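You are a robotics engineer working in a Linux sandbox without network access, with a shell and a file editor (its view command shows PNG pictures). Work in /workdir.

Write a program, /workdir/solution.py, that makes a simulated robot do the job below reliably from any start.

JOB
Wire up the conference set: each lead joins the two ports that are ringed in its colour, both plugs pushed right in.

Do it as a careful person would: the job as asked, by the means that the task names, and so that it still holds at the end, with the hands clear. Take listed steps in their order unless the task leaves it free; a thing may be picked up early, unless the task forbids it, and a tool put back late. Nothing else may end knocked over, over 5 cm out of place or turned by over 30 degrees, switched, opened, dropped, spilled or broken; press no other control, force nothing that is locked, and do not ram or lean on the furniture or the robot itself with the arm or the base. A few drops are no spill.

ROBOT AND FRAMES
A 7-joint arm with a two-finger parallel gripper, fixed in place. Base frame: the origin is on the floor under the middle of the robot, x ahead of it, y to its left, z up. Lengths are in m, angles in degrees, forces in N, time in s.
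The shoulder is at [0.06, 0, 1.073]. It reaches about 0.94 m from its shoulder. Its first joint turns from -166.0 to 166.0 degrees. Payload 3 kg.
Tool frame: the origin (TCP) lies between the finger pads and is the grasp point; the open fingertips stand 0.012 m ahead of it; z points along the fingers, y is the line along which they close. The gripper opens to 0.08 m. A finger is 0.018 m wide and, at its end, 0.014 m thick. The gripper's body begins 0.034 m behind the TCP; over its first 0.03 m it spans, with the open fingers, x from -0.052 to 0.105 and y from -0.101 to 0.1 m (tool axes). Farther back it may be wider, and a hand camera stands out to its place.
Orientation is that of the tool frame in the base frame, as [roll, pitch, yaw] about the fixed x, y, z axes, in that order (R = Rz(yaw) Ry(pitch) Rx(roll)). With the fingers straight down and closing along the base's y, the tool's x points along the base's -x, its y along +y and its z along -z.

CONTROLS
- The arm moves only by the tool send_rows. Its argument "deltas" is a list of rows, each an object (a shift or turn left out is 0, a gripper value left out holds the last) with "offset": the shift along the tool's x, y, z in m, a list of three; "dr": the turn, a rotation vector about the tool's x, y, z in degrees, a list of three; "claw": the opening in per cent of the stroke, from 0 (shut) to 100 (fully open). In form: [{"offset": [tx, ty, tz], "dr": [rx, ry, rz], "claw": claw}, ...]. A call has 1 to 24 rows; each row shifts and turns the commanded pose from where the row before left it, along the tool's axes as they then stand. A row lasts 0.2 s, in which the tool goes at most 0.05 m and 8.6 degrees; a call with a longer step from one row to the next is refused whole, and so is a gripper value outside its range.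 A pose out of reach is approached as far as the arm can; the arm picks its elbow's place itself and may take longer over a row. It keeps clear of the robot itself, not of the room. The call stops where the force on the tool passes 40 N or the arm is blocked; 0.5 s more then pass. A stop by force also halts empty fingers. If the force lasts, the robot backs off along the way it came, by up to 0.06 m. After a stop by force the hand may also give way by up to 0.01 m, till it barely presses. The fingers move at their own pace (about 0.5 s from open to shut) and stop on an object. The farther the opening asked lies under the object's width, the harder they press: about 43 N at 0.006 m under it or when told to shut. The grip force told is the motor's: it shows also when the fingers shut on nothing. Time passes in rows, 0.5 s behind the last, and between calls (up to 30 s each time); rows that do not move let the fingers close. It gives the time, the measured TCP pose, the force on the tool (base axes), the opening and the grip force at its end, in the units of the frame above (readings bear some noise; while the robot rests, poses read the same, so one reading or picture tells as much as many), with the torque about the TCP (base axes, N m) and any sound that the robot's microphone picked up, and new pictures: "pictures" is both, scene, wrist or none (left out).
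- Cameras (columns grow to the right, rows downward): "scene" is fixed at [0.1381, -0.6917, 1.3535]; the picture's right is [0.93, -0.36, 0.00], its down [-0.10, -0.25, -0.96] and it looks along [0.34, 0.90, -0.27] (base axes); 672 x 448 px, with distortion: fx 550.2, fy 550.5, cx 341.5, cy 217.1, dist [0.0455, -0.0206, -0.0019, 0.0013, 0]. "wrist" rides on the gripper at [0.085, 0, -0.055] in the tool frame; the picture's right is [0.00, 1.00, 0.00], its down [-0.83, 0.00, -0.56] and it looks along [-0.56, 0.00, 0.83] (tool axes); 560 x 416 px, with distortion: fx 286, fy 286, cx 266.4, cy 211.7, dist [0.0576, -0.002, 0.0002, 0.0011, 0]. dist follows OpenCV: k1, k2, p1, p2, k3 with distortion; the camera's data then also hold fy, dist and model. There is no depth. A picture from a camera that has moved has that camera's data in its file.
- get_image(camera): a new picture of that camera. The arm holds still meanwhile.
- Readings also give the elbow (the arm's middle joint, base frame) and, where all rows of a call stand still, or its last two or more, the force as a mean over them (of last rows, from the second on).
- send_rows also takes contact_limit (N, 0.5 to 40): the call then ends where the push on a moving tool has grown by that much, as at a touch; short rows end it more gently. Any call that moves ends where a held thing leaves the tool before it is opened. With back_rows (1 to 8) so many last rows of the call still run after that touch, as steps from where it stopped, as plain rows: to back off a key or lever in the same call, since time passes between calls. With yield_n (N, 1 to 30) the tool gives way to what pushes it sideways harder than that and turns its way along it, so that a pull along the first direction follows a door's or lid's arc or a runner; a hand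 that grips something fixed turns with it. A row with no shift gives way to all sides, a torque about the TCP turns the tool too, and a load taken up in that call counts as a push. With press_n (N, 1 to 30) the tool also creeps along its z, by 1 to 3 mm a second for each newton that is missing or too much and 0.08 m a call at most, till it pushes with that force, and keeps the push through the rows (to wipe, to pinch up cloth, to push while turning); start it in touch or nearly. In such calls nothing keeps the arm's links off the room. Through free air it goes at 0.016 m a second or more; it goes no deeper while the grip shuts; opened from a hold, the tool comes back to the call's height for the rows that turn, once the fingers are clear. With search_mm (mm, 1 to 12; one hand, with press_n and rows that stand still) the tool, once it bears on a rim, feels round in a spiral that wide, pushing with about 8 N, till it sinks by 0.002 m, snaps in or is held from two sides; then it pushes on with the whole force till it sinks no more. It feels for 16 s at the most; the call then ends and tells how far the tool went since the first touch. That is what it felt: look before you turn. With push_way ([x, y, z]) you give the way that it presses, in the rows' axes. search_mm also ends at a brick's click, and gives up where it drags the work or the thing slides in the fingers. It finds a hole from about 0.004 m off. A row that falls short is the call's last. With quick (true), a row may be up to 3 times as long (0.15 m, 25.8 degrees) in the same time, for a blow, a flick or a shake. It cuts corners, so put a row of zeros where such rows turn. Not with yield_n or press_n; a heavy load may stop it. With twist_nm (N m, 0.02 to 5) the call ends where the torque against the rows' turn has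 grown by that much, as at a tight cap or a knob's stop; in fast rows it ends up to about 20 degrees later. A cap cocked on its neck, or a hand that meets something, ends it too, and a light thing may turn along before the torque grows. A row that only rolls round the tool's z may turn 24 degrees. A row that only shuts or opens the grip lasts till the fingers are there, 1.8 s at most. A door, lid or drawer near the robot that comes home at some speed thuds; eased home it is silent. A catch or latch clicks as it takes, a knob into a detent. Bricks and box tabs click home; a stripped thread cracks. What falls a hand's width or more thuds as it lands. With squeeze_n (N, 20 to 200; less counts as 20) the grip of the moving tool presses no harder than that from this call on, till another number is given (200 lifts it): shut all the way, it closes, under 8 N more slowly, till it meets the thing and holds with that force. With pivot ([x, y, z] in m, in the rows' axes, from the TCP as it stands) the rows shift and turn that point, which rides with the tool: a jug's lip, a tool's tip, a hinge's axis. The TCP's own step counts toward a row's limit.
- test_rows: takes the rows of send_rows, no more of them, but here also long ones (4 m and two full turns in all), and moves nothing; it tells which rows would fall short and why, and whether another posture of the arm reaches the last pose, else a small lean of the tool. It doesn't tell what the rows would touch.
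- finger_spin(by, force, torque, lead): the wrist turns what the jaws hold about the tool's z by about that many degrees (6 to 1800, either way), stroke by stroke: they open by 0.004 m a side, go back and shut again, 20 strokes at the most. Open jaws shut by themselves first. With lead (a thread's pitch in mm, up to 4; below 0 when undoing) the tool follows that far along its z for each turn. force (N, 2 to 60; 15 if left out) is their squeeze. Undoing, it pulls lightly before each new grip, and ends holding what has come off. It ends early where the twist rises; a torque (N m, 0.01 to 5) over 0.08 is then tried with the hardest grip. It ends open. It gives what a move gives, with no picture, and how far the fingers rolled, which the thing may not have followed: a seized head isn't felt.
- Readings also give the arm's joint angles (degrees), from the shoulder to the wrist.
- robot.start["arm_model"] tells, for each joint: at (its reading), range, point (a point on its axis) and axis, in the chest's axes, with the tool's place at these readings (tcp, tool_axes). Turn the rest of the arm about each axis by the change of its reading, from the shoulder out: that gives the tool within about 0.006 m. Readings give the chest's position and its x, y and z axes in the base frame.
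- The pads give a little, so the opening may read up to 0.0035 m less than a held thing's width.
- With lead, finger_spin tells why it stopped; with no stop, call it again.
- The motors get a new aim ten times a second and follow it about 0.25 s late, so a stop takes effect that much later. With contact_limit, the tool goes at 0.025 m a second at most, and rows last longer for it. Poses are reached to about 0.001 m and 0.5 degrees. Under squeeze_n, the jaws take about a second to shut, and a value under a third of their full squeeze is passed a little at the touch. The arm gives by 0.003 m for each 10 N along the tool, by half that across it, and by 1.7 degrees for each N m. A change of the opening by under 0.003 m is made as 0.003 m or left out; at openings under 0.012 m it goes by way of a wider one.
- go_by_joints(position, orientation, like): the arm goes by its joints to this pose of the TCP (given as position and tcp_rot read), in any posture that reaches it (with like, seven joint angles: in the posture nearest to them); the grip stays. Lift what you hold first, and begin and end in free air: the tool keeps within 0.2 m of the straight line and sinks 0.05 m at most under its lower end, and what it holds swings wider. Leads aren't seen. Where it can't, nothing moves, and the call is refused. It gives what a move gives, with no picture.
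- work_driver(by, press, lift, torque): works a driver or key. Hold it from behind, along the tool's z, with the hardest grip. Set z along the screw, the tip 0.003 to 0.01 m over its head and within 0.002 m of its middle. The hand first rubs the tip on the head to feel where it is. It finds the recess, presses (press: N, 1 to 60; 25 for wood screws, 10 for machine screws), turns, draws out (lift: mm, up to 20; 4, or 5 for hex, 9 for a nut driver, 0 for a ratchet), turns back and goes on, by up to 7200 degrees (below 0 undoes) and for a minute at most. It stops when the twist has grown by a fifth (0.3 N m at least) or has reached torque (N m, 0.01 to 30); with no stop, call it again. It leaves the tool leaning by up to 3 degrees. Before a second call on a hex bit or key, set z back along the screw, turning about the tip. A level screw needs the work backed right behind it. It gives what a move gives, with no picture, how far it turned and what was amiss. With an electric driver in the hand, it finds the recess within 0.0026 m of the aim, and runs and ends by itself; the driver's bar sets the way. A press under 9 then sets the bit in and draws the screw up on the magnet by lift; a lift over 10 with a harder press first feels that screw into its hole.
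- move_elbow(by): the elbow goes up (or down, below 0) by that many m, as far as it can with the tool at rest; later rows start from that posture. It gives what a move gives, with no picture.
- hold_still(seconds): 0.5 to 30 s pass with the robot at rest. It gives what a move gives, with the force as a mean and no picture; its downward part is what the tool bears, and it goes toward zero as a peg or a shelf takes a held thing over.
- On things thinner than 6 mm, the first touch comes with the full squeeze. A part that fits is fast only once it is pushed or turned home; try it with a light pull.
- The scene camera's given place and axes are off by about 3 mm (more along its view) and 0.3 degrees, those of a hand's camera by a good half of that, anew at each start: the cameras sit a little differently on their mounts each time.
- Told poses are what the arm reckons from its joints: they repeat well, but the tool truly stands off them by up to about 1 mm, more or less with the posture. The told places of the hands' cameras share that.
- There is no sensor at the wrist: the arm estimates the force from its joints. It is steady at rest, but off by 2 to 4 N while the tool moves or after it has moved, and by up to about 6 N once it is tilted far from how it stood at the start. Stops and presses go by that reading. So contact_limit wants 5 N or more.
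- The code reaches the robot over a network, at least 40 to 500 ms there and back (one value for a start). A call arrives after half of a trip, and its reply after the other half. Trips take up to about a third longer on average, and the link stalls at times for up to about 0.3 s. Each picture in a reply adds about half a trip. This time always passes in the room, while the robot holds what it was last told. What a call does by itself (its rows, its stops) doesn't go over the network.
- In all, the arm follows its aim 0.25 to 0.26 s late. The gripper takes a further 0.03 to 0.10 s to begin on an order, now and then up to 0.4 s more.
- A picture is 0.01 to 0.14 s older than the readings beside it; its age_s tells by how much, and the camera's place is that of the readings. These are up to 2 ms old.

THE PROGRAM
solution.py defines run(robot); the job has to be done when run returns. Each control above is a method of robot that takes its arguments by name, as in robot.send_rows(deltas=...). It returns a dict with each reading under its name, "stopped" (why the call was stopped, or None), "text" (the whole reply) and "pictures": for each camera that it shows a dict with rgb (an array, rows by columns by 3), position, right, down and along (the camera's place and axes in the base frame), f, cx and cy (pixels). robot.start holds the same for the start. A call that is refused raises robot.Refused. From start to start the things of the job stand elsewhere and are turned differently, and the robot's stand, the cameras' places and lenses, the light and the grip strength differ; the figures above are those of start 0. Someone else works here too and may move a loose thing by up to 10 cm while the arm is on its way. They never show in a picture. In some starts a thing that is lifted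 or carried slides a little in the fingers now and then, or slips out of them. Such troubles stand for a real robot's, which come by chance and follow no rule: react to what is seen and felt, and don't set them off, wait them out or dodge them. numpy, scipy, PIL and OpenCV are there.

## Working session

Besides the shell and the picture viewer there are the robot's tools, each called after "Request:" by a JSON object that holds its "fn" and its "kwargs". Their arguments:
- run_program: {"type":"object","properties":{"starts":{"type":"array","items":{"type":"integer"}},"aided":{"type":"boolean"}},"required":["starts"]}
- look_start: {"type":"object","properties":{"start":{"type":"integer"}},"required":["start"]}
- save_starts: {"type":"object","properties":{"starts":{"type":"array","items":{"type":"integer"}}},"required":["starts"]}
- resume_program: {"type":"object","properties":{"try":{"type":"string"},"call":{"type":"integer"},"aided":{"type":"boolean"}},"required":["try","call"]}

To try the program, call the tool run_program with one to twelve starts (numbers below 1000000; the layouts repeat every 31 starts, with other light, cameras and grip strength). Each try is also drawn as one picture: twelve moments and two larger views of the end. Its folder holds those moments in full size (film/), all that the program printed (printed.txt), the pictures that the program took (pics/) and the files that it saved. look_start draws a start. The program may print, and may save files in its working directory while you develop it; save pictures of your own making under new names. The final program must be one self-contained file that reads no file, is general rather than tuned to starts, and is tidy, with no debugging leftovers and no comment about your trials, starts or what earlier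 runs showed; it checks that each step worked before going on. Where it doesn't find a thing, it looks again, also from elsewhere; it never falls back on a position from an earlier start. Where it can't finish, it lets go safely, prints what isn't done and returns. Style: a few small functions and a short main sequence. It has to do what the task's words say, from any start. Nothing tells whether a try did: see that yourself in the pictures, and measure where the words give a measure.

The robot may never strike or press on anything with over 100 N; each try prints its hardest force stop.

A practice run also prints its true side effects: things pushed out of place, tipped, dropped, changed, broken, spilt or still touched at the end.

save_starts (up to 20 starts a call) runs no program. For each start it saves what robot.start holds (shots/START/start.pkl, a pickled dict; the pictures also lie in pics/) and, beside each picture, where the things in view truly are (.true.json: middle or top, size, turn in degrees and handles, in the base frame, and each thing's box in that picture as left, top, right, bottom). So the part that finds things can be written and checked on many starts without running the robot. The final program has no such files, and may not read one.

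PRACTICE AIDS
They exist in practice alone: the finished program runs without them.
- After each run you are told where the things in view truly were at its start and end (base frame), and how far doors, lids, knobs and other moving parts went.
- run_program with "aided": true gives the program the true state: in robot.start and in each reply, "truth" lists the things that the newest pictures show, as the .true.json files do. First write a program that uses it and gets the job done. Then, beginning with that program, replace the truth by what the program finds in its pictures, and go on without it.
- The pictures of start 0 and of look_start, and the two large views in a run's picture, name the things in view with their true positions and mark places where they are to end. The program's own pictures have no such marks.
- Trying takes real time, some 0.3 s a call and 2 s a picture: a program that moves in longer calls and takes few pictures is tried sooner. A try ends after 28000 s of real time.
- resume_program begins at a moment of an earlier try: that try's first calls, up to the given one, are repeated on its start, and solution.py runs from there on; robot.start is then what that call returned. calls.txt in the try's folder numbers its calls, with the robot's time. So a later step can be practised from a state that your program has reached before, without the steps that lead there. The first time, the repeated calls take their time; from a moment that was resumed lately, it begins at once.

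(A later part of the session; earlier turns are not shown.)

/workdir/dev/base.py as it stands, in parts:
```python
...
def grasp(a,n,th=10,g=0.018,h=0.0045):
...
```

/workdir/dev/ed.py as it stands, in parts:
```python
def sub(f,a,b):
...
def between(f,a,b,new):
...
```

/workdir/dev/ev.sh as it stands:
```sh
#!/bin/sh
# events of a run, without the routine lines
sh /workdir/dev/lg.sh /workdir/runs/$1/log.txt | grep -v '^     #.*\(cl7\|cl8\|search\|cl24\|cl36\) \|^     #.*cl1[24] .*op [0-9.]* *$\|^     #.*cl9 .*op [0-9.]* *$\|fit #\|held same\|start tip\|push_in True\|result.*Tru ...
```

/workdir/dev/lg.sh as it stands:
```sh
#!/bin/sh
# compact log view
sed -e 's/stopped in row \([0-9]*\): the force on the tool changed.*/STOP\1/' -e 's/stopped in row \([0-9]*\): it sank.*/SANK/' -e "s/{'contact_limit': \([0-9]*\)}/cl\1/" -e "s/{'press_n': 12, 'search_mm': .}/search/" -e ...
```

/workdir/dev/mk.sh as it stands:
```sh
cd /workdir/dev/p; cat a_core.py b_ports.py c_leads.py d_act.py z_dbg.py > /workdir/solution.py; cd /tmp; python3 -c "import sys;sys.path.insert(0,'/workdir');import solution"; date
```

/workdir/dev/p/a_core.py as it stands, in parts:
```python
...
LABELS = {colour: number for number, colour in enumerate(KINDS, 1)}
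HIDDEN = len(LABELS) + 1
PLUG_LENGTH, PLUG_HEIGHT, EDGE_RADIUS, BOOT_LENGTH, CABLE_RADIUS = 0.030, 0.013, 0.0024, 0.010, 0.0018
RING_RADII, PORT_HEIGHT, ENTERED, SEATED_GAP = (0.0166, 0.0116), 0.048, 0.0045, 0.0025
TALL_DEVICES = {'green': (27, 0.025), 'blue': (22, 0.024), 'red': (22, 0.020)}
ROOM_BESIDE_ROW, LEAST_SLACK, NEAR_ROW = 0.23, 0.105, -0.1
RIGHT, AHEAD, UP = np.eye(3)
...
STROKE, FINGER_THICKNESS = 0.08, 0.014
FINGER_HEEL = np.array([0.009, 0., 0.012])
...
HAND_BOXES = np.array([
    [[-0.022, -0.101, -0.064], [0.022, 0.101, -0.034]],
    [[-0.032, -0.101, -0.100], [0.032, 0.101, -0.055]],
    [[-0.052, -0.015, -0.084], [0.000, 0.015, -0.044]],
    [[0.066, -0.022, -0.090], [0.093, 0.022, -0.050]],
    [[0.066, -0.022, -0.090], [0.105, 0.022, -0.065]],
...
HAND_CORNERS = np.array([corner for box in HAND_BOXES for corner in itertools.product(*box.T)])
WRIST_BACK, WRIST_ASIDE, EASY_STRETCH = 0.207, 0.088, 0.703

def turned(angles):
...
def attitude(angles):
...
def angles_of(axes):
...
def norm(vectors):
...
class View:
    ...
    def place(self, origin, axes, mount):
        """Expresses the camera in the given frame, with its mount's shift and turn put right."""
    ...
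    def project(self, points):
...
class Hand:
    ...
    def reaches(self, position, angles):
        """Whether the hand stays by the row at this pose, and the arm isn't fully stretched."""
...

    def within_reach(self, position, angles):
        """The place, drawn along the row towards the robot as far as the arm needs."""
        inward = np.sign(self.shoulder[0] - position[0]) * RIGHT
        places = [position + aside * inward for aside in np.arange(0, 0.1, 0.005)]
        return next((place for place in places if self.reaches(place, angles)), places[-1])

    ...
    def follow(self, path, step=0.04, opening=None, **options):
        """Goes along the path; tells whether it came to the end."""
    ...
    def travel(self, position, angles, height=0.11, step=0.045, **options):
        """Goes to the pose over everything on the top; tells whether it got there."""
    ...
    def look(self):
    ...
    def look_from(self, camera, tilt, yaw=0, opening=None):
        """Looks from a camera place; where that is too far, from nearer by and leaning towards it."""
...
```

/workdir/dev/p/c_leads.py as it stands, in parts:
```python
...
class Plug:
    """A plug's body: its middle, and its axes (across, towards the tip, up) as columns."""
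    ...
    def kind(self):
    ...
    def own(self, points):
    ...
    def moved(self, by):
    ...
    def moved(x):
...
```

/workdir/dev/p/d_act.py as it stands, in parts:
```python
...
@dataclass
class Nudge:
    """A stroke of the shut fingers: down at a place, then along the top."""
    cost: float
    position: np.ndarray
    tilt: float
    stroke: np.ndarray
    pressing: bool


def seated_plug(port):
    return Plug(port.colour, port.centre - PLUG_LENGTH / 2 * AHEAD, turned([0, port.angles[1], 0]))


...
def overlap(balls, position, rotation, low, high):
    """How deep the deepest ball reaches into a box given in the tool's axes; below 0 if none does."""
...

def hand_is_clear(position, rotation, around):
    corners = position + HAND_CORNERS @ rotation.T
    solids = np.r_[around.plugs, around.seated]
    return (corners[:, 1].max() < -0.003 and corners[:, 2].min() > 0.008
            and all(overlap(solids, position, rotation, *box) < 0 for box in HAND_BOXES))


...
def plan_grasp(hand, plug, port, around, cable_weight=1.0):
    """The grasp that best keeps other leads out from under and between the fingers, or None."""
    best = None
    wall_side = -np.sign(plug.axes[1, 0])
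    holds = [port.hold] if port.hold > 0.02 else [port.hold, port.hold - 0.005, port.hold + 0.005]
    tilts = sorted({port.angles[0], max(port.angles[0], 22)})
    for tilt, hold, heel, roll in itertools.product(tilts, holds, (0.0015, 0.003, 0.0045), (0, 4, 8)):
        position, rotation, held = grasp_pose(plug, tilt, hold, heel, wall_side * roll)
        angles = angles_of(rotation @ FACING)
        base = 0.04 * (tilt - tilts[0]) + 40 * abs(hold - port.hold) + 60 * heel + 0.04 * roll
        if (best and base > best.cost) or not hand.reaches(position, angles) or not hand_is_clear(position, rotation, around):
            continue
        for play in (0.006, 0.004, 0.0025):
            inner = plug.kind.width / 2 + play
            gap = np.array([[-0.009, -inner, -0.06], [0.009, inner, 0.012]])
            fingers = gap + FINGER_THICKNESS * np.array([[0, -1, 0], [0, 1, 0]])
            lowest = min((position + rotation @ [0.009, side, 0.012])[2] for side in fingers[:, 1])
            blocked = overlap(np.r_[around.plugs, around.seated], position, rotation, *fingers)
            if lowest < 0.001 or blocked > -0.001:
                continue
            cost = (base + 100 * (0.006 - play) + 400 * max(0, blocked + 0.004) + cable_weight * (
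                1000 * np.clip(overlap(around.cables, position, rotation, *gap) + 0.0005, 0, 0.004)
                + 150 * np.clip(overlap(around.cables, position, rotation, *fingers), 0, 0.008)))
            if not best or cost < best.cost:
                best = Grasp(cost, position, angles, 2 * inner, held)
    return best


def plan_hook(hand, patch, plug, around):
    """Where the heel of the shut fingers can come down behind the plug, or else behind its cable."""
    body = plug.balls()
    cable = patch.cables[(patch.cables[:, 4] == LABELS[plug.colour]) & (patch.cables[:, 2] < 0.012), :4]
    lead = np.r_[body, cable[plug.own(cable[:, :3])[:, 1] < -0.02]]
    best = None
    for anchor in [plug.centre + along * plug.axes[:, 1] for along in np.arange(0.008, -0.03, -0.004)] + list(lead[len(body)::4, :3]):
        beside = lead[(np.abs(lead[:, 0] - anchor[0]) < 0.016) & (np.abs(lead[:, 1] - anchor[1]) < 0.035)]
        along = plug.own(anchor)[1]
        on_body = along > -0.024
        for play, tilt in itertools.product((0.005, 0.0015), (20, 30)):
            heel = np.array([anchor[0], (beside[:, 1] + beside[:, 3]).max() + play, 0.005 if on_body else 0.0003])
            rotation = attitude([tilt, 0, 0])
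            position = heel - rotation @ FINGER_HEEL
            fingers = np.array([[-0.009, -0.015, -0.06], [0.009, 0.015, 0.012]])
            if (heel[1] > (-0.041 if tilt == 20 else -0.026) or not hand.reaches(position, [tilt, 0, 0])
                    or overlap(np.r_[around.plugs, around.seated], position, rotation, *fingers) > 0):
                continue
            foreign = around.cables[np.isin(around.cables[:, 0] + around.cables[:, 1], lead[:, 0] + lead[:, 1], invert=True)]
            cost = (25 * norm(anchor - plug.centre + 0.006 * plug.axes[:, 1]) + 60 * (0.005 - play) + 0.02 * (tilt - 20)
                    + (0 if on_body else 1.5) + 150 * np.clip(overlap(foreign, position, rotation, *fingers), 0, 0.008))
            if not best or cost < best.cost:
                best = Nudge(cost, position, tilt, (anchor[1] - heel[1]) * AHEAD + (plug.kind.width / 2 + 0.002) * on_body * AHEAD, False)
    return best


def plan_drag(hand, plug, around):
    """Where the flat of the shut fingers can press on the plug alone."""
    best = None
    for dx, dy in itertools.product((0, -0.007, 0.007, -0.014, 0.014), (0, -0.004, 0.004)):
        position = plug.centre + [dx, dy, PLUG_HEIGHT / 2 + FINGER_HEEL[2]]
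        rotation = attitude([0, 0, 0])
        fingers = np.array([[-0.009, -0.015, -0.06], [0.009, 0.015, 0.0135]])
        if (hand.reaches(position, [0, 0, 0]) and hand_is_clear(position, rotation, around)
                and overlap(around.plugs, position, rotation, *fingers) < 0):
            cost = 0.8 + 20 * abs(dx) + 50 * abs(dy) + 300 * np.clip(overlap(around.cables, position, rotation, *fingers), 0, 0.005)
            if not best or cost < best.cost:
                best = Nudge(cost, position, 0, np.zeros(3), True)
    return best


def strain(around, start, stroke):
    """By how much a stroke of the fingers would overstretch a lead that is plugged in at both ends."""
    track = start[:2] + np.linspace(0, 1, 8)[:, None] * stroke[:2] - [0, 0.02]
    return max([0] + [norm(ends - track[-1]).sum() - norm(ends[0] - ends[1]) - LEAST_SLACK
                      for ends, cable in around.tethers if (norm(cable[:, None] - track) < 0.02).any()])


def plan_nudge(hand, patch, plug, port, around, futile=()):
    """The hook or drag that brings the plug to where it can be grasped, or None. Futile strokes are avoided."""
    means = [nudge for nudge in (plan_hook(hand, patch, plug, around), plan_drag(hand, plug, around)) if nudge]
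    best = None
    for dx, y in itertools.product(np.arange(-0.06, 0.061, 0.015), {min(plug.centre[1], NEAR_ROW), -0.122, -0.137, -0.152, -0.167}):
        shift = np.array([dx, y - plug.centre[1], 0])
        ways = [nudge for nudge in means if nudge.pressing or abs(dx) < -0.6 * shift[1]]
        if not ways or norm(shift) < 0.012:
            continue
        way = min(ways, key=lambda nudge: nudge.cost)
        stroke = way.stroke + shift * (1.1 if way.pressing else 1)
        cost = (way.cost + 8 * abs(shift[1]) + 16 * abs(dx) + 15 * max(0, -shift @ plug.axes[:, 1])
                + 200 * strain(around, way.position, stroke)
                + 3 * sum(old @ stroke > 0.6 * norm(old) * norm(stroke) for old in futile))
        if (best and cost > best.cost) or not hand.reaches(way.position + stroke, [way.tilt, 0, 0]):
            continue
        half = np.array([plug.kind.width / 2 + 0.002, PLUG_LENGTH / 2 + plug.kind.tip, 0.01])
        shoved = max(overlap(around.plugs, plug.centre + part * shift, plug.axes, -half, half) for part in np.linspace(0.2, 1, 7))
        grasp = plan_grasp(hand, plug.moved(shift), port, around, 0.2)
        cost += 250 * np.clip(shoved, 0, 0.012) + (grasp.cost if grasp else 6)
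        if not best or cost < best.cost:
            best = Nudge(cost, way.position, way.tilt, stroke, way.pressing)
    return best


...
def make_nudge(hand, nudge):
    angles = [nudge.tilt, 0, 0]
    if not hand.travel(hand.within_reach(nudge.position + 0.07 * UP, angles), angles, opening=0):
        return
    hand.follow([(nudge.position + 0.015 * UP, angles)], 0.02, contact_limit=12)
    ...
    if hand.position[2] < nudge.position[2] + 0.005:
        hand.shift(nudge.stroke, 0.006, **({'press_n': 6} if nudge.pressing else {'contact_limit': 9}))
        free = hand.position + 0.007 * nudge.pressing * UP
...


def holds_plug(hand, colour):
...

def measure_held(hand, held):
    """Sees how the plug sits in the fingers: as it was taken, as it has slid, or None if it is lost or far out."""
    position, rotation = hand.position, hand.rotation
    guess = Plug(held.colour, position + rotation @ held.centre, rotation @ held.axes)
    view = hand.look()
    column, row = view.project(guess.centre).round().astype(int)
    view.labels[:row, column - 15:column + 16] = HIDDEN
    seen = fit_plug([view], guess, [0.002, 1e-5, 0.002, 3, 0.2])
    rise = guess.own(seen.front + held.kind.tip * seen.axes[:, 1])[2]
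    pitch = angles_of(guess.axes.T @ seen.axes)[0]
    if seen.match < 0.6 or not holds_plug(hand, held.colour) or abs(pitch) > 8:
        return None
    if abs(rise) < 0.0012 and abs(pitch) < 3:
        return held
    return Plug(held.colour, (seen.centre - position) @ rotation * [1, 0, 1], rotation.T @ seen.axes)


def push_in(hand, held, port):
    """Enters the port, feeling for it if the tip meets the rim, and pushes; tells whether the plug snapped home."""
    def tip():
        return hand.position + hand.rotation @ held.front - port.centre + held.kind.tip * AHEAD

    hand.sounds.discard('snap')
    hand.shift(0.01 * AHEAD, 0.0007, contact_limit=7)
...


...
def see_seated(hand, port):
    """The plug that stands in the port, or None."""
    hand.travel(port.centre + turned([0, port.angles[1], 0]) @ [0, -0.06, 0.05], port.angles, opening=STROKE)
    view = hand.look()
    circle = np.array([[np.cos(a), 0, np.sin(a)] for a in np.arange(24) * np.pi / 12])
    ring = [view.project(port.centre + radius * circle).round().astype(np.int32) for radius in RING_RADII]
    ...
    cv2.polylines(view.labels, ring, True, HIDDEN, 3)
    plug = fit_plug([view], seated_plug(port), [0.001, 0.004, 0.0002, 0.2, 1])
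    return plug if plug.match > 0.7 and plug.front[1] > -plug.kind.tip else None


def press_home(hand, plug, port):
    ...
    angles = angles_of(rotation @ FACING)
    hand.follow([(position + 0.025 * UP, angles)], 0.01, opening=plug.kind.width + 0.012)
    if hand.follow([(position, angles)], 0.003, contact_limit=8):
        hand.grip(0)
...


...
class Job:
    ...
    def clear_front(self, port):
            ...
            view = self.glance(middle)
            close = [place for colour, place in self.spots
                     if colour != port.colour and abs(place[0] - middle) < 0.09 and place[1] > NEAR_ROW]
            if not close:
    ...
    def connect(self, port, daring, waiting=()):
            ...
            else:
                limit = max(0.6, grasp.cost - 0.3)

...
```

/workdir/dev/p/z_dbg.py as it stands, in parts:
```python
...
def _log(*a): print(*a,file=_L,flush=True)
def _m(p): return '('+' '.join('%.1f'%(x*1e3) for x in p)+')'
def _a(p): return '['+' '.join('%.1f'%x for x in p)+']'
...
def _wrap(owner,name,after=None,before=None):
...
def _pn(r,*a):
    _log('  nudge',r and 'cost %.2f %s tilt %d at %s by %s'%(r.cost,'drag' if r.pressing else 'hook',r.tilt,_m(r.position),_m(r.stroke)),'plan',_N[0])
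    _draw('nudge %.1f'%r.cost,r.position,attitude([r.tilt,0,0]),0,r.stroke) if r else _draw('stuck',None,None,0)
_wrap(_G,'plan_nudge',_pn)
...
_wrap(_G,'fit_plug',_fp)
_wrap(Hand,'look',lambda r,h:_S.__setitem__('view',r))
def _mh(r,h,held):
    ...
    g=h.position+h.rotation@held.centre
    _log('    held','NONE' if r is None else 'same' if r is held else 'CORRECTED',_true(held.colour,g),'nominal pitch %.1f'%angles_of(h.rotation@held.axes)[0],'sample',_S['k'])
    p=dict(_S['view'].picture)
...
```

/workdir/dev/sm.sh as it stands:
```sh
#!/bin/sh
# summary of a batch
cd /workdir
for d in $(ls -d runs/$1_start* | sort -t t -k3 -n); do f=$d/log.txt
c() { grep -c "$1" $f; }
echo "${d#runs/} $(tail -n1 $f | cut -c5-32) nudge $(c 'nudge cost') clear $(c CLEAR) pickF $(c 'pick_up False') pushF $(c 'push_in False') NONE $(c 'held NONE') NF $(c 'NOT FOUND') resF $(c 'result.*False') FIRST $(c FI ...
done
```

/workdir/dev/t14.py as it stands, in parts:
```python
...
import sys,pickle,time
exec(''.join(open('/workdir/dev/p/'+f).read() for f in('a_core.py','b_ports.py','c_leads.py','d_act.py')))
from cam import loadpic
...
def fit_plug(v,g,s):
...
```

```bash
cd /workdir; sh dev/lg.sh runs/015_start19/log.txt > /tmp/l.txt; sed -n '1,2p' /tmp/l.txt; awk '/found #98/,/found #147/' /tmp/l.txt | cut -c1-140; echo; awk '/found #273/,/found #318/' /tmp/l.txt | cut -c1-140; echo;  awk '/found #383/,/result/' /tmp/l.txt | cut -c1-140
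```

```text
frame [0.7507 0.1673 0.9267] [0.0 0.0 -48.4] mount (-0.1 0.6 0.8) [0.0 0.2 -0.1] # 36
g(-512.5 -0.3 48.5)[27.0 0.0] r(-388.1 0.1 47.8)[22.0 0.0] g(-279.0 0.1 48.3)[10.0 0.0] r(-230.5 -0.0 48.1)[10.0 0.0] b(-182.9 0.0 48.1)[10.0 0.0] y(-134.7 0.1 48.1)[10.0 0.0] p(-86.7 -0.0 47.6)[10.0 
  found #98 (95.3 -117.0 6.5) [0.0 0.0 -104.7] T-e (0.8 -1.1 -1.2) pitch 0 yaw -106
  grasp cost 0.34 open 25 at (86.6 -115.6 17.8) [27.0 4.0 -104.7]
    fit #100 d (0.1 0.9 -0.0) [0.0 0.0 -0.6] match 0.94 pitch 0.0 T-e (-0.0 -0.9 -1.2) pitch 0 yaw -106
     #102 cl8 (86.8 -115.7 18.0) F [-0.4 1.3 -0.6] op 25.0   
  pick_up True op 12.1 plan 3
     #104 cl14 (216.5 -59.5 84.3) F [1.2 1.2 -1.0] op 12.1   
    fit #105 d (-0.7 0.0 0.4) [-0.3 0.0 0.0] match 0.93 pitch -0.2 T-e (0.6 1.9 -1.0) pitch 0 yaw -2
    held same T-e (-0.2 1.9 -0.7) pitch 0 yaw -2 nominal pitch 0.1 sample 2
  start tip (0.1 -2.9 0.6) [-0.0 -7.8 0.1]
     #108 cl7 (256.2 -35.2 59.4) F [0.5 -0.9 0.6] op 12.0  STOP7
     #109 search (257.8 -31.9 60.9) F [-0.2 2.5 0.8] op 12.0  SANK
     #111 cl24 (257.8 -31.2 61.1) F [1.7 1.0 3.6] op 12.0  STOP11
  push_in False tip (1.3 2.6 1.1) set()
    fit #114 d (-1.2 0.0 1.0) [-1.2 0.0 0.1] match 0.91 pitch -1.5 T-e (0.8 1.4 -0.7) pitch 1 yaw 0
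    held same T-e (-0.5 1.4 0.1) pitch 1 yaw 0 nominal pitch -0.3 sample 3
  start tip (-0.6 -2.8 0.4) [0.2 -8.1 0.0]
     #117 cl7 (256.6 -34.8 59.5) F [0.7 -0.7 -0.7] op 12.0  STOP8
     #118 search (257.8 -31.9 60.8) F [0.8 -0.4 -0.6] op 12.0  SANK
     #120 cl24 (257.7 -31.4 60.8) F [2.4 -0.4 3.3] op 12.0  STOP11
  push_in False tip (1.1 2.5 1.0) set()
    fit #123 d (-0.9 0.0 0.2) [-0.8 0.0 0.1] match 0.91 pitch -1.1 T-e (0.6 2.2 -0.7) pitch 1 yaw 0
    held same T-e (-0.3 2.2 -0.7) pitch 1 yaw 0 nominal pitch -0.3 sample 4
  start tip (-0.6 -2.7 0.4) [0.0 -8.0 -0.0]
     #126 cl7 (256.7 -34.8 59.4) F [0.9 -0.4 0.7] op 12.0  STOP8
     #127 search (257.5 -31.8 60.8) F [0.7 -0.6 -1.0] op 12.0  SANK
     #129 cl24 (257.4 -31.0 60.9) F [0.8 -2.9 2.0] op 12.0  STOP11
  push_in False tip (1.0 2.8 1.0) set()
     #133 cl7 (86.1 -116.3 20.1) F [-0.6 1.0 0.1] op 12.0   
  found #147 (102.0 -112.7 6.5) [0.0 0.0 -41.4] T-e (0.9 -0.9 0.8) pitch 4 yaw -42

  found #273 (-204.7 -115.7 6.5) [0.0 0.0 98.0] T-e (0.2 -0.8 -1.2) pitch 0 yaw 97
  grasp cost 1.83 open 18 at (-191.7 -113.9 19.0) [22.0 -0.0 98.0]
    fit #275 d (-0.5 -0.6 -0.0) [0.0 0.0 -0.0] match 0.96 pitch 0.0 T-e (-0.4 -0.3 -1.2) pitch 0 yaw 97
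     #277 cl8 (-192.2 -113.8 18.6) F [1.5 0.4 -1.7] op 17.9   
  pick_up True op 12.0 plan 11
     #279 cl14 (-120.3 -62.0 84.5) F [-1.0 0.9 0.4] op 12.0   
    fit #280 d (-0.7 0.0 -0.4) [2.5 0.0 0.1] match 0.95 pitch 2.7 T-e (1.2 -0.2 -0.6) pitch 0 yaw 0
    held same T-e (0.6 -0.2 -1.0) pitch 0 yaw 0 nominal pitch 0.2 sample 8
  start tip (-0.6 -2.6 -0.1) [-0.1 -0.4 -0.2]
     #283 cl7 (-86.0 -35.6 60.6) F [1.4 -2.7 1.4] op 12.0  STOP12
     #284 search (-87.0 -31.8 64.1) F [1.5 -2.0 -0.8] op 12.0  SANK
     #285 cl24 (-86.4 -31.1 64.5) F [1.4 -3.7 2.2] op 12.0  STOP10
     #286 cl36 (-86.0 -30.5 64.2) F [1.1 -5.1 2.6] op 12.0  STOP13
  push_in False tip (1.3 6.1 2.7) set()
    fit #289 d (-0.9 -0.0 -1.0) [1.0 -0.0 0.0] match 0.97 pitch 1.1 T-e (0.8 -1.0 -0.6) pitch 2 yaw -1
    held same T-e (-0.0 -1.0 -1.6) pitch 2 yaw -1 nominal pitch 0.1 sample 9
  start tip (0.5 -2.8 0.4) [0.0 0.1 0.2]
     #292 cl7 (-85.9 -34.0 61.5) F [1.2 0.8 2.4] op 12.0  STOP14
     #293 search (-86.0 -30.6 65.8) F [-10.1 -11.1 -8.8] op 12.0   [0.0024, 0.0025, 0.0044]
     #294 cl24 (-84.6 -29.1 68.0) F [-2.1 -4.8 3.3] op 12.1  STOP11
     #295 cl36 (-84.4 -28.1 68.7) F [-0.3 -4.1 2.7] op 12.0  LIMIT 42
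  push_in False tip (2.2 8.5 7.1) set()
    fit #298 d (-1.6 -0.0 -3.1) [-0.5 0.0 0.0] match 0.94 pitch -0.4 T-e (0.8 -3.2 1.2) pitch 6 yaw 0
    held CORRECTED T-e (-0.7 -3.2 -1.9) pitch 6 yaw 0 nominal pitch 0.1 sample 10
  start tip (0.2 -2.7 0.8) [0.1 0.3 -0.2]
     #301 cl7 (-85.8 -33.9 63.7) F [2.5 -1.7 2.9] op 12.0  STOP12
     #302 search (-85.3 -30.6 64.7) F [0.4 1.2 -0.3] op 12.0  SANK
     #303 cl24 (-85.1 -30.4 64.9) F [0.7 -2.6 1.1] op 12.0  STOP9
     #304 cl36 (-84.6 -28.1 66.4) F [-2.6 -5.4 0.2] op 12.0  LIMIT 40
  push_in False tip (1.5 8.7 2.2) set()
     #308 cl7 (-191.7 -113.8 22.6) F [2.3 1.1 0.8] op 12.0   
  found #318 (-200.4 -114.3 6.5) [0.0 0.0 72.8] T-e (0.8 0.3 -1.2) pitch 0 yaw 73

  found #383 (270.6 -156.3 6.5) [0.0 0.0 -89.7] T-e (1.2 -0.9 -1.2) pitch 0 yaw -90
  grasp cost 0.09 open 31 at (257.7 -156.4 16.0) [22.0 -0.0 -89.7]
    fit #385 d (-0.0 0.5 -0.0) [-0.0 0.0 -0.2] match 0.96 pitch -0.0 T-e (0.7 -0.9 -1.1) pitch 0 yaw -90
     #387 cl8 (257.9 -156.6 15.8) F [0.7 1.0 2.0] op 30.9   
  pick_up True op 17.9 plan 15
     #389 cl14 (-17.2 -62.9 82.5) F [1.6 1.4 0.9] op 17.9   
    fit #390 d (-1.1 0.0 0.1) [-0.4 0.0 -0.0] match 0.96 pitch -0.4 T-e (1.1 0.5 -0.9) pitch 0 yaw -1
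    held same T-e (0.0 0.5 -0.8) pitch 0 yaw -1 nominal pitch 0.0 sample 13
  start tip (-0.2 -2.8 -0.2) [-0.2 0.3 0.1]
     #393 cl7 (17.4 -36.9 57.6) F [-0.2 -1.9 -0.6] op 17.9  STOP8
     #394 search (18.3 -33.2 63.4) F [-3.7 -8.7 -2.1] op 17.9   [0.0023, 0.0016, 0.0058]
     #396 cl24 (19.2 -31.9 62.3) F [-0.4 -3.5 1.3] op 17.9  STOP10
     #397 cl36 (19.3 -31.7 62.5) F [-2.9 -6.5 2.4] op 17.9  STOP12
  push_in False tip (1.8 4.9 4.7) set()
    fit #400 d (-0.7 0.0 -1.3) [-6.0 0.0 -0.0] match 0.96 pitch -6.0 T-e (1.0 -0.5 -0.7) pitch 6 yaw 0
    held CORRECTED T-e (0.3 -0.5 -2.0) pitch 6 yaw 0 nominal pitch 0.0 sample 14
  start tip (0.8 -3.4 0.1) [0.3 0.2 0.2]
     #403 cl7 (18.8 -35.8 57.3) F [0.8 1.4 -1.2] op 17.9  STOP12
     #404 search (20.0 -33.7 61.6) F [-0.6 -7.1 -2.4] op 17.9   [0.0026, 0.0004, 0.0041]
     #406 cl24 (20.0 -32.1 61.0) F [1.4 -2.8 0.7] op 17.9  STOP11
     #407 cl36 (20.0 -28.6 59.9) F [-1.0 -5.5 3.7] op 17.9 snap LIMIT 42
  push_in True tip (1.6 9.1 2.2) {'snap'}
== result the blue port of its device True
```

```bash
cd /workdir; cat > dev/st1.py <<'E'
import re,glob,sys,numpy as np
for d in sorted(glob.glob('/workdir/runs/%s_start*'%sys.argv[1]),key=lambda s:int(s.split('start')[1])):
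    L=open(d+'/log.txt').read().split('\n')
    if 'frame' not in L[0]: continue
    dx=[];tx=[];tipx=[];tipz=[];se=0;n=0;dz=[];tab=[];first=[]
    for i,l in enumerate(L):
        if l.startswith('    held') and 'NONE' not in l:
            m=re.search(r' d \((\S+) (\S+) (\S+)\)',L[i-1]);dx.append(float(m[1]));dz.append(float(m[3]))
            m=re.search(r'TRUE-est \((\S+) ',l)
            if m:tx.append(float(m[1]))
        if l.startswith('  found'):
            m=re.search(r'TRUE-est \((\S+) ',l)
            if m and abs(float(m[1]))<3:tab.append(float(m[1]))
        if 'push_in True' in l:
            m=re.search(r'tip \((\S+) (\S+) (\S+)\)',l);tipx.append(float(m[1]));tipz.append(float(m[3]))
        if 'start tip' in l:n+=1
        if 'search_mm' in l: se+=1
    print(d.split('/')[-1].ljust(12),re.search(r'mount (.*) #',L[0])[1].ljust(36),'dx %5.2f±%.2f'%(np.mean(dx),np.std(dx)),'dz %5.2f'%np.median(dz),'trueheld %5.2f'%np.median(tx or [0]),'table %5.2f'%np.median(tab or [0]),'tipx %5.2f±%.2f'%(np.mean(tipx),np.std(tipx)),'tipz %5.2f'%np.median(tipz),'search %d/%d'%(se,n))
E
python3 dev/st1.py 015; python3 dev/st1.py 014
```

```text
015_start8   (1.0 -1.0 -2.8) [-0.1 -0.0 -0.0]     dx -0.66±0.15 dz  0.20 trueheld -0.10 table  0.60 tipx  0.65±0.32 tipz  0.10 search 9/11
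015_start12  (1.1 1.0 0.6) [-0.3 0.2 -0.0]        dx  0.45±0.21 dz -0.50 trueheld  0.90 table  0.30 tipx -0.53±0.30 tipz -0.35 search 10/13
015_start15  (0.6 -1.3 -1.1) [-0.2 0.3 -0.3]      dx  0.59±0.16 dz  0.15 trueheld -0.40 table -0.55 tipx -0.63±0.28 tipz  0.10 search 9/10
015_start16  (0.3 1.6 1.0) [0.0 0.0 0.0]          dx -0.50±0.24 dz  0.05 trueheld -0.80 table -0.40 tipx  0.33±0.18 tipz  0.00 search 7/9
015_start17  (0.2 -0.9 1.0) [-0.1 -0.0 -0.1]      dx  0.20±0.22 dz  0.00 trueheld  0.10 table -0.10 tipx -0.24±0.26 tipz  0.10 search 5/12
015_start18  (-1.2 1.3 -1.4) [-0.0 -0.1 -0.0]     dx  0.27±0.22 dz -0.20 trueheld  0.05 table -0.50 tipx -0.35±0.30 tipz -0.20 search 9/12
015_start19  (-0.1 0.6 0.8) [0.0 0.2 -0.1]        dx -0.92±0.24 dz  0.00 trueheld -0.20 table  0.80 tipx  1.10±0.36 tipz  0.10 search 15/17
015_start20  (0.2 -1.2 -0.8) [0.0 0.2 0.0]        dx -0.32±0.19 dz -0.15 trueheld  0.10 table  0.50 tipx  0.28±0.22 tipz  0.05 search 6/13
015_start21  (-0.1 0.3 0.9) [-0.0 0.2 0.0]        dx -0.58±0.20 dz -0.15 trueheld  0.15 table  0.50 tipx  0.68±0.25 tipz  0.00 search 3/13
015_start22  (-0.2 -0.7 1.4) [-0.2 -0.3 -0.1]     dx -0.18±0.10 dz -0.05 trueheld  0.00 table  0.10 tipx  0.16±0.26 tipz -0.10 search 7/12
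015_start23  (-0.4 -0.5 1.0) [0.1 0.3 -0.1]       dx  0.20±0.23 dz -0.10 trueheld -0.20 table -0.20 tipx -0.24±0.22 tipz  0.15 search 7/11
015_start25  (-0.7 0.7 1.9) [-0.0 0.2 -0.0]       dx -0.13±0.26 dz  0.00 trueheld -0.10 table  0.00 tipx  0.24±0.27 tipz  0.10 search 6/11
014_start3   (-1.0 2.0 -2.3) [0.1 0.3 -0.0]       dx -0.12±0.19 dz  0.05 trueheld  0.10 table  0.50 tipx  0.10±0.21 tipz  0.00 search 5/10
014_start4   (0.9 1.3 1.7) [-0.0 -0.0 -0.0]       dx -0.72±0.23 dz  0.30 trueheld -0.05 table  0.90 tipx  0.58±0.20 tipz  0.10 search 6/10
014_start5   (0.0 0.5 1.1) [0.0 0.1 0.1]          dx -0.02±0.18 dz -0.20 trueheld -0.10 table  0.10 tipx  0.09±0.34 tipz -0.15 search 7/10
014_start6   (0.2 0.7 -1.6) [0.0 -0.0 -0.0]       dx  0.16±0.12 dz -0.25 trueheld  0.15 table -0.50 tipx -0.38±0.18 tipz  0.20 search 6/10
014_start8   (1.0 -1.2 -2.9) [-0.1 0.0 -0.0]      dx -0.62±0.17 dz  0.50 trueheld  0.00 table  0.80 tipx  0.74±0.31 tipz -0.25 search 9/13
014_start9   (0.7 1.9 1.0) [-0.1 0.0 -0.1]        dx -0.94±0.34 dz  0.40 trueheld  0.30 table  1.10 tipx  0.53±0.39 tipz  0.05 search 5/11
014_start11  (-0.7 -0.1 1.6) [0.3 0.0 0.1]        dx -0.08±0.26 dz  0.10 trueheld -0.40 table  0.10 tipx -0.09±0.31 tipz  0.15 search 8/11
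014_start12  (1.0 1.1 0.6) [-0.2 0.2 -0.1]        dx  0.60±0.15 dz -0.30 trueheld  1.10 table  0.40 tipx -0.52±0.29 tipz -0.05 search 8/11
014_start13  (0.5 1.3 0.4) [-0.1 0.0 0.1]         dx -0.31±0.19 dz  0.40 trueheld -0.55 table -0.45 tipx -0.16±0.43 tipz  0.15 search 9/10
014_start14  (2.2 -0.5 1.6) [-0.1 -0.1 0.1]       dx -0.48±0.17 dz  0.00 trueheld -0.10 table  0.35 tipx  0.41±0.20 tipz  0.10 search 7/10
014_start15  (0.6 -1.5 -1.0) [-0.2 0.3 -0.3]      dx  0.62±0.26 dz  0.00 trueheld -0.10 table -0.80 tipx -0.62±0.23 tipz  0.00 search 7/9
014_start24  (1.1 -0.9 -0.4) [0.1 -0.2 0.0]       dx -0.07±0.16 dz  0.40 trueheld -0.30 table -0.45 tipx  0.07±0.26 tipz  0.20 search 8/10
```

```bash
cd /workdir/dev; rm -rf p_old3; cp -r p p_old3; python3 - <<'E'
from ed import *
# lateral correction
between('d_act.py','def measure_held(hand, held):','def push_in(','''def measure_held(hand, held):
    """Sees how the plug sits in the fingers; gives None if it is lost or far out.

    Its place across the fingers is taken as seen, since the camera shows the port shifted by as much.
    """
    position, rotation = hand.position, hand.rotation
    guess = Plug(held.colour, position + rotation @ held.centre, rotation @ held.axes)
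    view = hand.look()
    column, row = view.project(guess.centre).round().astype(int)
    view.labels[:row, column - 15:column + 16] = HIDDEN
    seen = fit_plug([view], guess, [0.002, 1e-5, 0.002, 3, 0.2])
    rise = guess.own(seen.front + held.kind.tip * seen.axes[:, 1])[2]
    pitch = angles_of(guess.axes.T @ seen.axes)[0]
    if seen.match < 0.6 or not holds_plug(hand, held.colour) or abs(pitch) > 8:
        return None
    centre = (seen.centre - position) @ rotation
    centre[1] = np.clip(centre[1], -0.0013, 0.0013)
    if abs(rise) < 0.0012 and abs(pitch) < 3:
        return held.moved([0, centre[1], 0])
    return Plug(held.colour, centre, rotation.T @ seen.axes)


''')
# seat check
sub('d_act.py','''    hand.travel(port.centre + turned([0, port.angles[1], 0]) @ [0, -0.06, 0.05], port.angles, opening=STROKE)
    view = hand.look()
    circle''','''    view = hand.look_from(port.centre + [0, -0.15, 0.15], 16, opening=STROKE)
    circle''')
sub('d_act.py','[0.001, 0.004, 0.0002, 0.2, 1])','[0.001, 0.004, 0.0002, 1, 1])')
sub('d_act.py','''    hand.follow([(position + 0.025 * UP, angles)], 0.01, opening=plug.kind.width + 0.012)
    if hand.follow([(position, angles)], 0.003, contact_limit=8):''','''    if not hand.travel(position + 0.025 * UP, angles, step=0.02, opening=plug.kind.width + 0.012):
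        return
    if hand.follow([(position, angles)], 0.003, contact_limit=8):''')
sub('a_core.py','0.048, 0.0045, 0.0025','0.048, 0.0045, 0.003')
# twist
sub('a_core.py','''    def within_reach(self''','''    def twist(self, position, angles):
        """About how far the last joint is turned at this pose."""
        span = position - WRIST_BACK * attitude(angles)[:, 2] - self.shoulder
        return np.degrees(np.arctan2(-span[0], span[1])) - angles[2]

    def within_reach(self''')
sub('a_core.py','WRIST_BACK, WRIST_ASIDE, EASY_STRETCH = 0.207, 0.088, 0.703','WRIST_BACK, WRIST_ASIDE, EASY_STRETCH, EASY_TWIST = 0.207, 0.088, 0.703, 115')
sub('d_act.py','''        base = 0.04 * (tilt - tilts[0]) + 40 * abs(hold - port.hold) + 60 * heel + 0.04 * roll
''','''        base = (0.04 * (tilt - tilts[0]) + 40 * abs(hold - port.hold) + 60 * heel + 0.04 * roll
                + 0.04 * max(0, hand.twist(position, angles) - EASY_TWIST))
''')
sub('d_act.py','limit = max(0.6, grasp.cost - 0.3)','limit = min(limit, max(1, grasp.cost)) - 0.5')
# nudges
between('d_act.py','class Nudge:','def seated_plug','''class Nudge:
    """A stroke of the fingers: down at a place, then along the top."""
    cost: float
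    position: np.ndarray
    angles: tuple
    stroke: np.ndarray
    pressing: bool = False
    opening: float = 0


''')
sub('d_act.py','''def hand_is_clear(position, rotation, around):
    corners = position + HAND_CORNERS @ rotation.T
    solids = np.r_[around.plugs, around.seated]
    return (corners[:, 1].max() < -0.003 and corners[:, 2].min() > 0.008
''','''def hand_is_clear(position, rotation, around, floor=0.008):
    corners = position + HAND_CORNERS @ rotation.T
    solids = np.r_[around.plugs, around.seated]
    return (corners[:, 1].max() < -0.003 and corners[:, 2].min() > floor
''')
sub('d_act.py','''                best = Nudge(cost, position, tilt, (anchor[1] - heel[1]) * AHEAD + (plug.kind.width / 2 + 0.002) * on_body * AHEAD, False)
''','''                lead_in = anchor[1] - heel[1] + (plug.kind.width / 2 + 0.002) * on_body
                best = Nudge(cost, position, (tilt, 0, 0), lead_in * AHEAD)
''')
sub('d_act.py','''                    or overlap(np.r_[around.plugs, around.seated], position, rotation, *fingers) > 0):
''','''                    or overlap(np.r_[around.plugs, around.seated], position, rotation, *fingers) > 0
                    or any(overlap(around.seated, position, rotation, *box) > 0.003 for box in HAND_BOXES)):
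''')
sub('d_act.py','Nudge(cost, position, 0, np.zeros(3), True)','Nudge(cost, position, (0, 0, 0), np.zeros(3), pressing=True)')
sub('d_act.py','def strain(','''def plan_peel(hand, patch, plug, around):
    """Where the corner of one open finger gets behind a cable that lies along the row's foot, to draw it off."""
    cable = patch.cables[(patch.cables[:, 4] == LABELS[plug.colour]) & (patch.cables[:, 2] < 0.007), :3]
    reach = STROKE / 2 + FINGER_THICKNESS
    fingers = np.array([[-0.009, -reach, -0.06], [0.009, reach, 0.012]])
    stroke = -0.045 * AHEAD
    best = None
    for anchor, side in itertools.product(cable[plug.own(cable)[:, 1] < -0.035][::4], (1, -1)):
        behind = np.median(cable[norm(cable - anchor) < 0.008, 1]) + CABLE_RADIUS
        corner = np.array([anchor[0], min(behind + 0.003, -0.0175), -0.0007])
        angles = (38, 18 * side, 0)
        rotation = attitude(angles)
        position = corner - rotation @ (FINGER_HEEL - [0, side * reach, 0])
        places = position + np.linspace(0, 1, 4)[:, None] * stroke
        cost = 3 + 8 * norm(anchor - plug.centre) + 500 * (behind + 0.003 - corner[1]) + 200 * strain(around, corner, stroke)
        if (corner[1] > behind and (not best or cost < best.cost) and hand.reaches(position, angles)
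                and all(hand_is_clear(place, rotation, around, 0.005)
                        and overlap(around.seated, place, rotation, *fingers) < 0 for place in places)):
            best = Nudge(cost, position, angles, stroke, opening=STROKE)
    return best


def strain(''')
sub('d_act.py','''    """The hook or drag that brings the plug to where it can be grasped, or None. Futile strokes are avoided."""''','''    """The stroke that brings the plug towards where it can be grasped, or None. Futile strokes are avoided."""''')
sub('d_act.py','way.position + stroke, [way.tilt, 0, 0])','way.position + stroke, way.angles)')
sub('d_act.py','''            best = Nudge(cost, way.position, way.tilt, stroke, way.pressing)
    return best
''','''            best = Nudge(cost, way.position, way.angles, stroke, way.pressing)
    return best or plan_peel(hand, patch, plug, around)
''')
sub('d_act.py','''    angles = [nudge.tilt, 0, 0]
    if not hand.travel(hand.within_reach(nudge.position + 0.07 * UP, angles), angles, opening=0):''','''    angles = nudge.angles
    if not hand.travel(hand.within_reach(nudge.position + 0.07 * UP, angles), angles, opening=nudge.opening):''')
sub('d_act.py',"{'contact_limit': 9}","{'contact_limit': 11}")
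sub('d_act.py','''            close = [place for colour, place in self.spots
                     if colour != port.colour and abs(place[0] - middle) < 0.09 and place[1] > NEAR_ROW]''','''            close = [place for colour, place in self.spots if colour != port.colour
                     and place[1] > NEAR_ROW + 0.007 and abs(place[0] - middle) < (0.09 if place[1] < -0.025 else 0.14)]''')
# debug
sub('z_dbg.py',"""'drag' if r.pressing else 'hook',r.tilt,""","""'drag' if r.pressing else 'PEEL' if r.opening else 'hook',r.angles[0],""")
sub('z_dbg.py',"attitude([r.tilt,0,0]),0,r.stroke)","attitude(r.angles),r.opening/2,r.stroke)")
sub('z_dbg.py',"'same' if r is held else","'same' if r.axes is held.axes else")
sub('z_dbg.py',"_wrap(Hand,'look',","_wrap(Hand,'travel',lambda r,h,p,a,*x,**k:r or _log('  TRAVEL SHORT',_m(h.position-p),_a(h.angles-a),'to',_m(p),_a(a),_a(h.reply['joint angles'])))\n_wrap(Hand,'look',")
E
sh mk.sh; sed -i 's/cl9 /cl1[1] /; ' ev.sh; sed -i 's/ left \$(c/ short $(c "TRAVEL SHORT") srch $(c search_mm) left $(c/' sm.sh; cat t14.py | head -30
```

```text
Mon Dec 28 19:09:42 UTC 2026
# t14.py run x picA picB picC : balls top/side view + fits
import sys,pickle,time
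exec(''.join(open('/workdir/dev/p/'+f).read() for f in('a_core.py','b_ports.py','c_leads.py','d_act.py')))
from cam import loadpic
COL={1:(0,0,255),2:(0,200,200),3:(0,200,0),4:(255,80,0),5:(255,0,200)}
_f=fit_plug
def fit_plug(v,g,s):
    r=_f(v,g,s);print('  fit',g.colour,(g.centre*1e3).round(0),angles_of(g.axes)[2].round(),'->',(r.centre*1e3).round(1),angles_of(r.axes).round(),'match %.2f misfit %.0f'%(r.match,r.misfit));return r
rows=[]
for spec in sys.argv[1:]:
    run,x,y,*pics=spec.split(',');x=float(x);y=float(y)
    d=pickle.load(open(f'../runs/{run}/frame.pkl','rb'))
    V=[View(loadpic(f'../runs/{run}/pics/{n}_wrist.png')).place(d['origin'],d['axes'],d['mount']) for n in pics]
    b=lead_balls(V,x);print(spec)
    P=[p for c in KINDS for p in find_plugs(V,b,c)]
    ims=[]
    for v in V:
        c=v.project(np.array([x,y,.0065])).astype(int);im=cv2.cvtColor(v.picture['rgb'],cv2.COLOR_RGB2BGR).copy()
        lab=np.zeros_like(im)
        for k,col in COL.items(): lab[v.labels==k]=col
        cr=lambda a:cv2.resize(cv2.getRectSubPix(a,(110,80),(float(c[0]),float(c[1]))),None,fx=3,fy=3,interpolation=cv2.INTER_NEAREST)
        ims.append(cr(cv2.addWeighted(im,.6,lab,.4,0)))
    top=np.full((240,330,3),255,np.uint8);K=2500
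    for q in b[np.argsort(-b[:,3])]: cv2.circle(top,(int(165-(q[0]-x)*K),int(120+(q[1]-y)*K)),max(1,int(q[3]*K)),COL[int(q[4])],1)
    rows.append(np.hstack(ims+[top]))
cv2.imwrite('../viz/a.png',np.vstack(rows))
```

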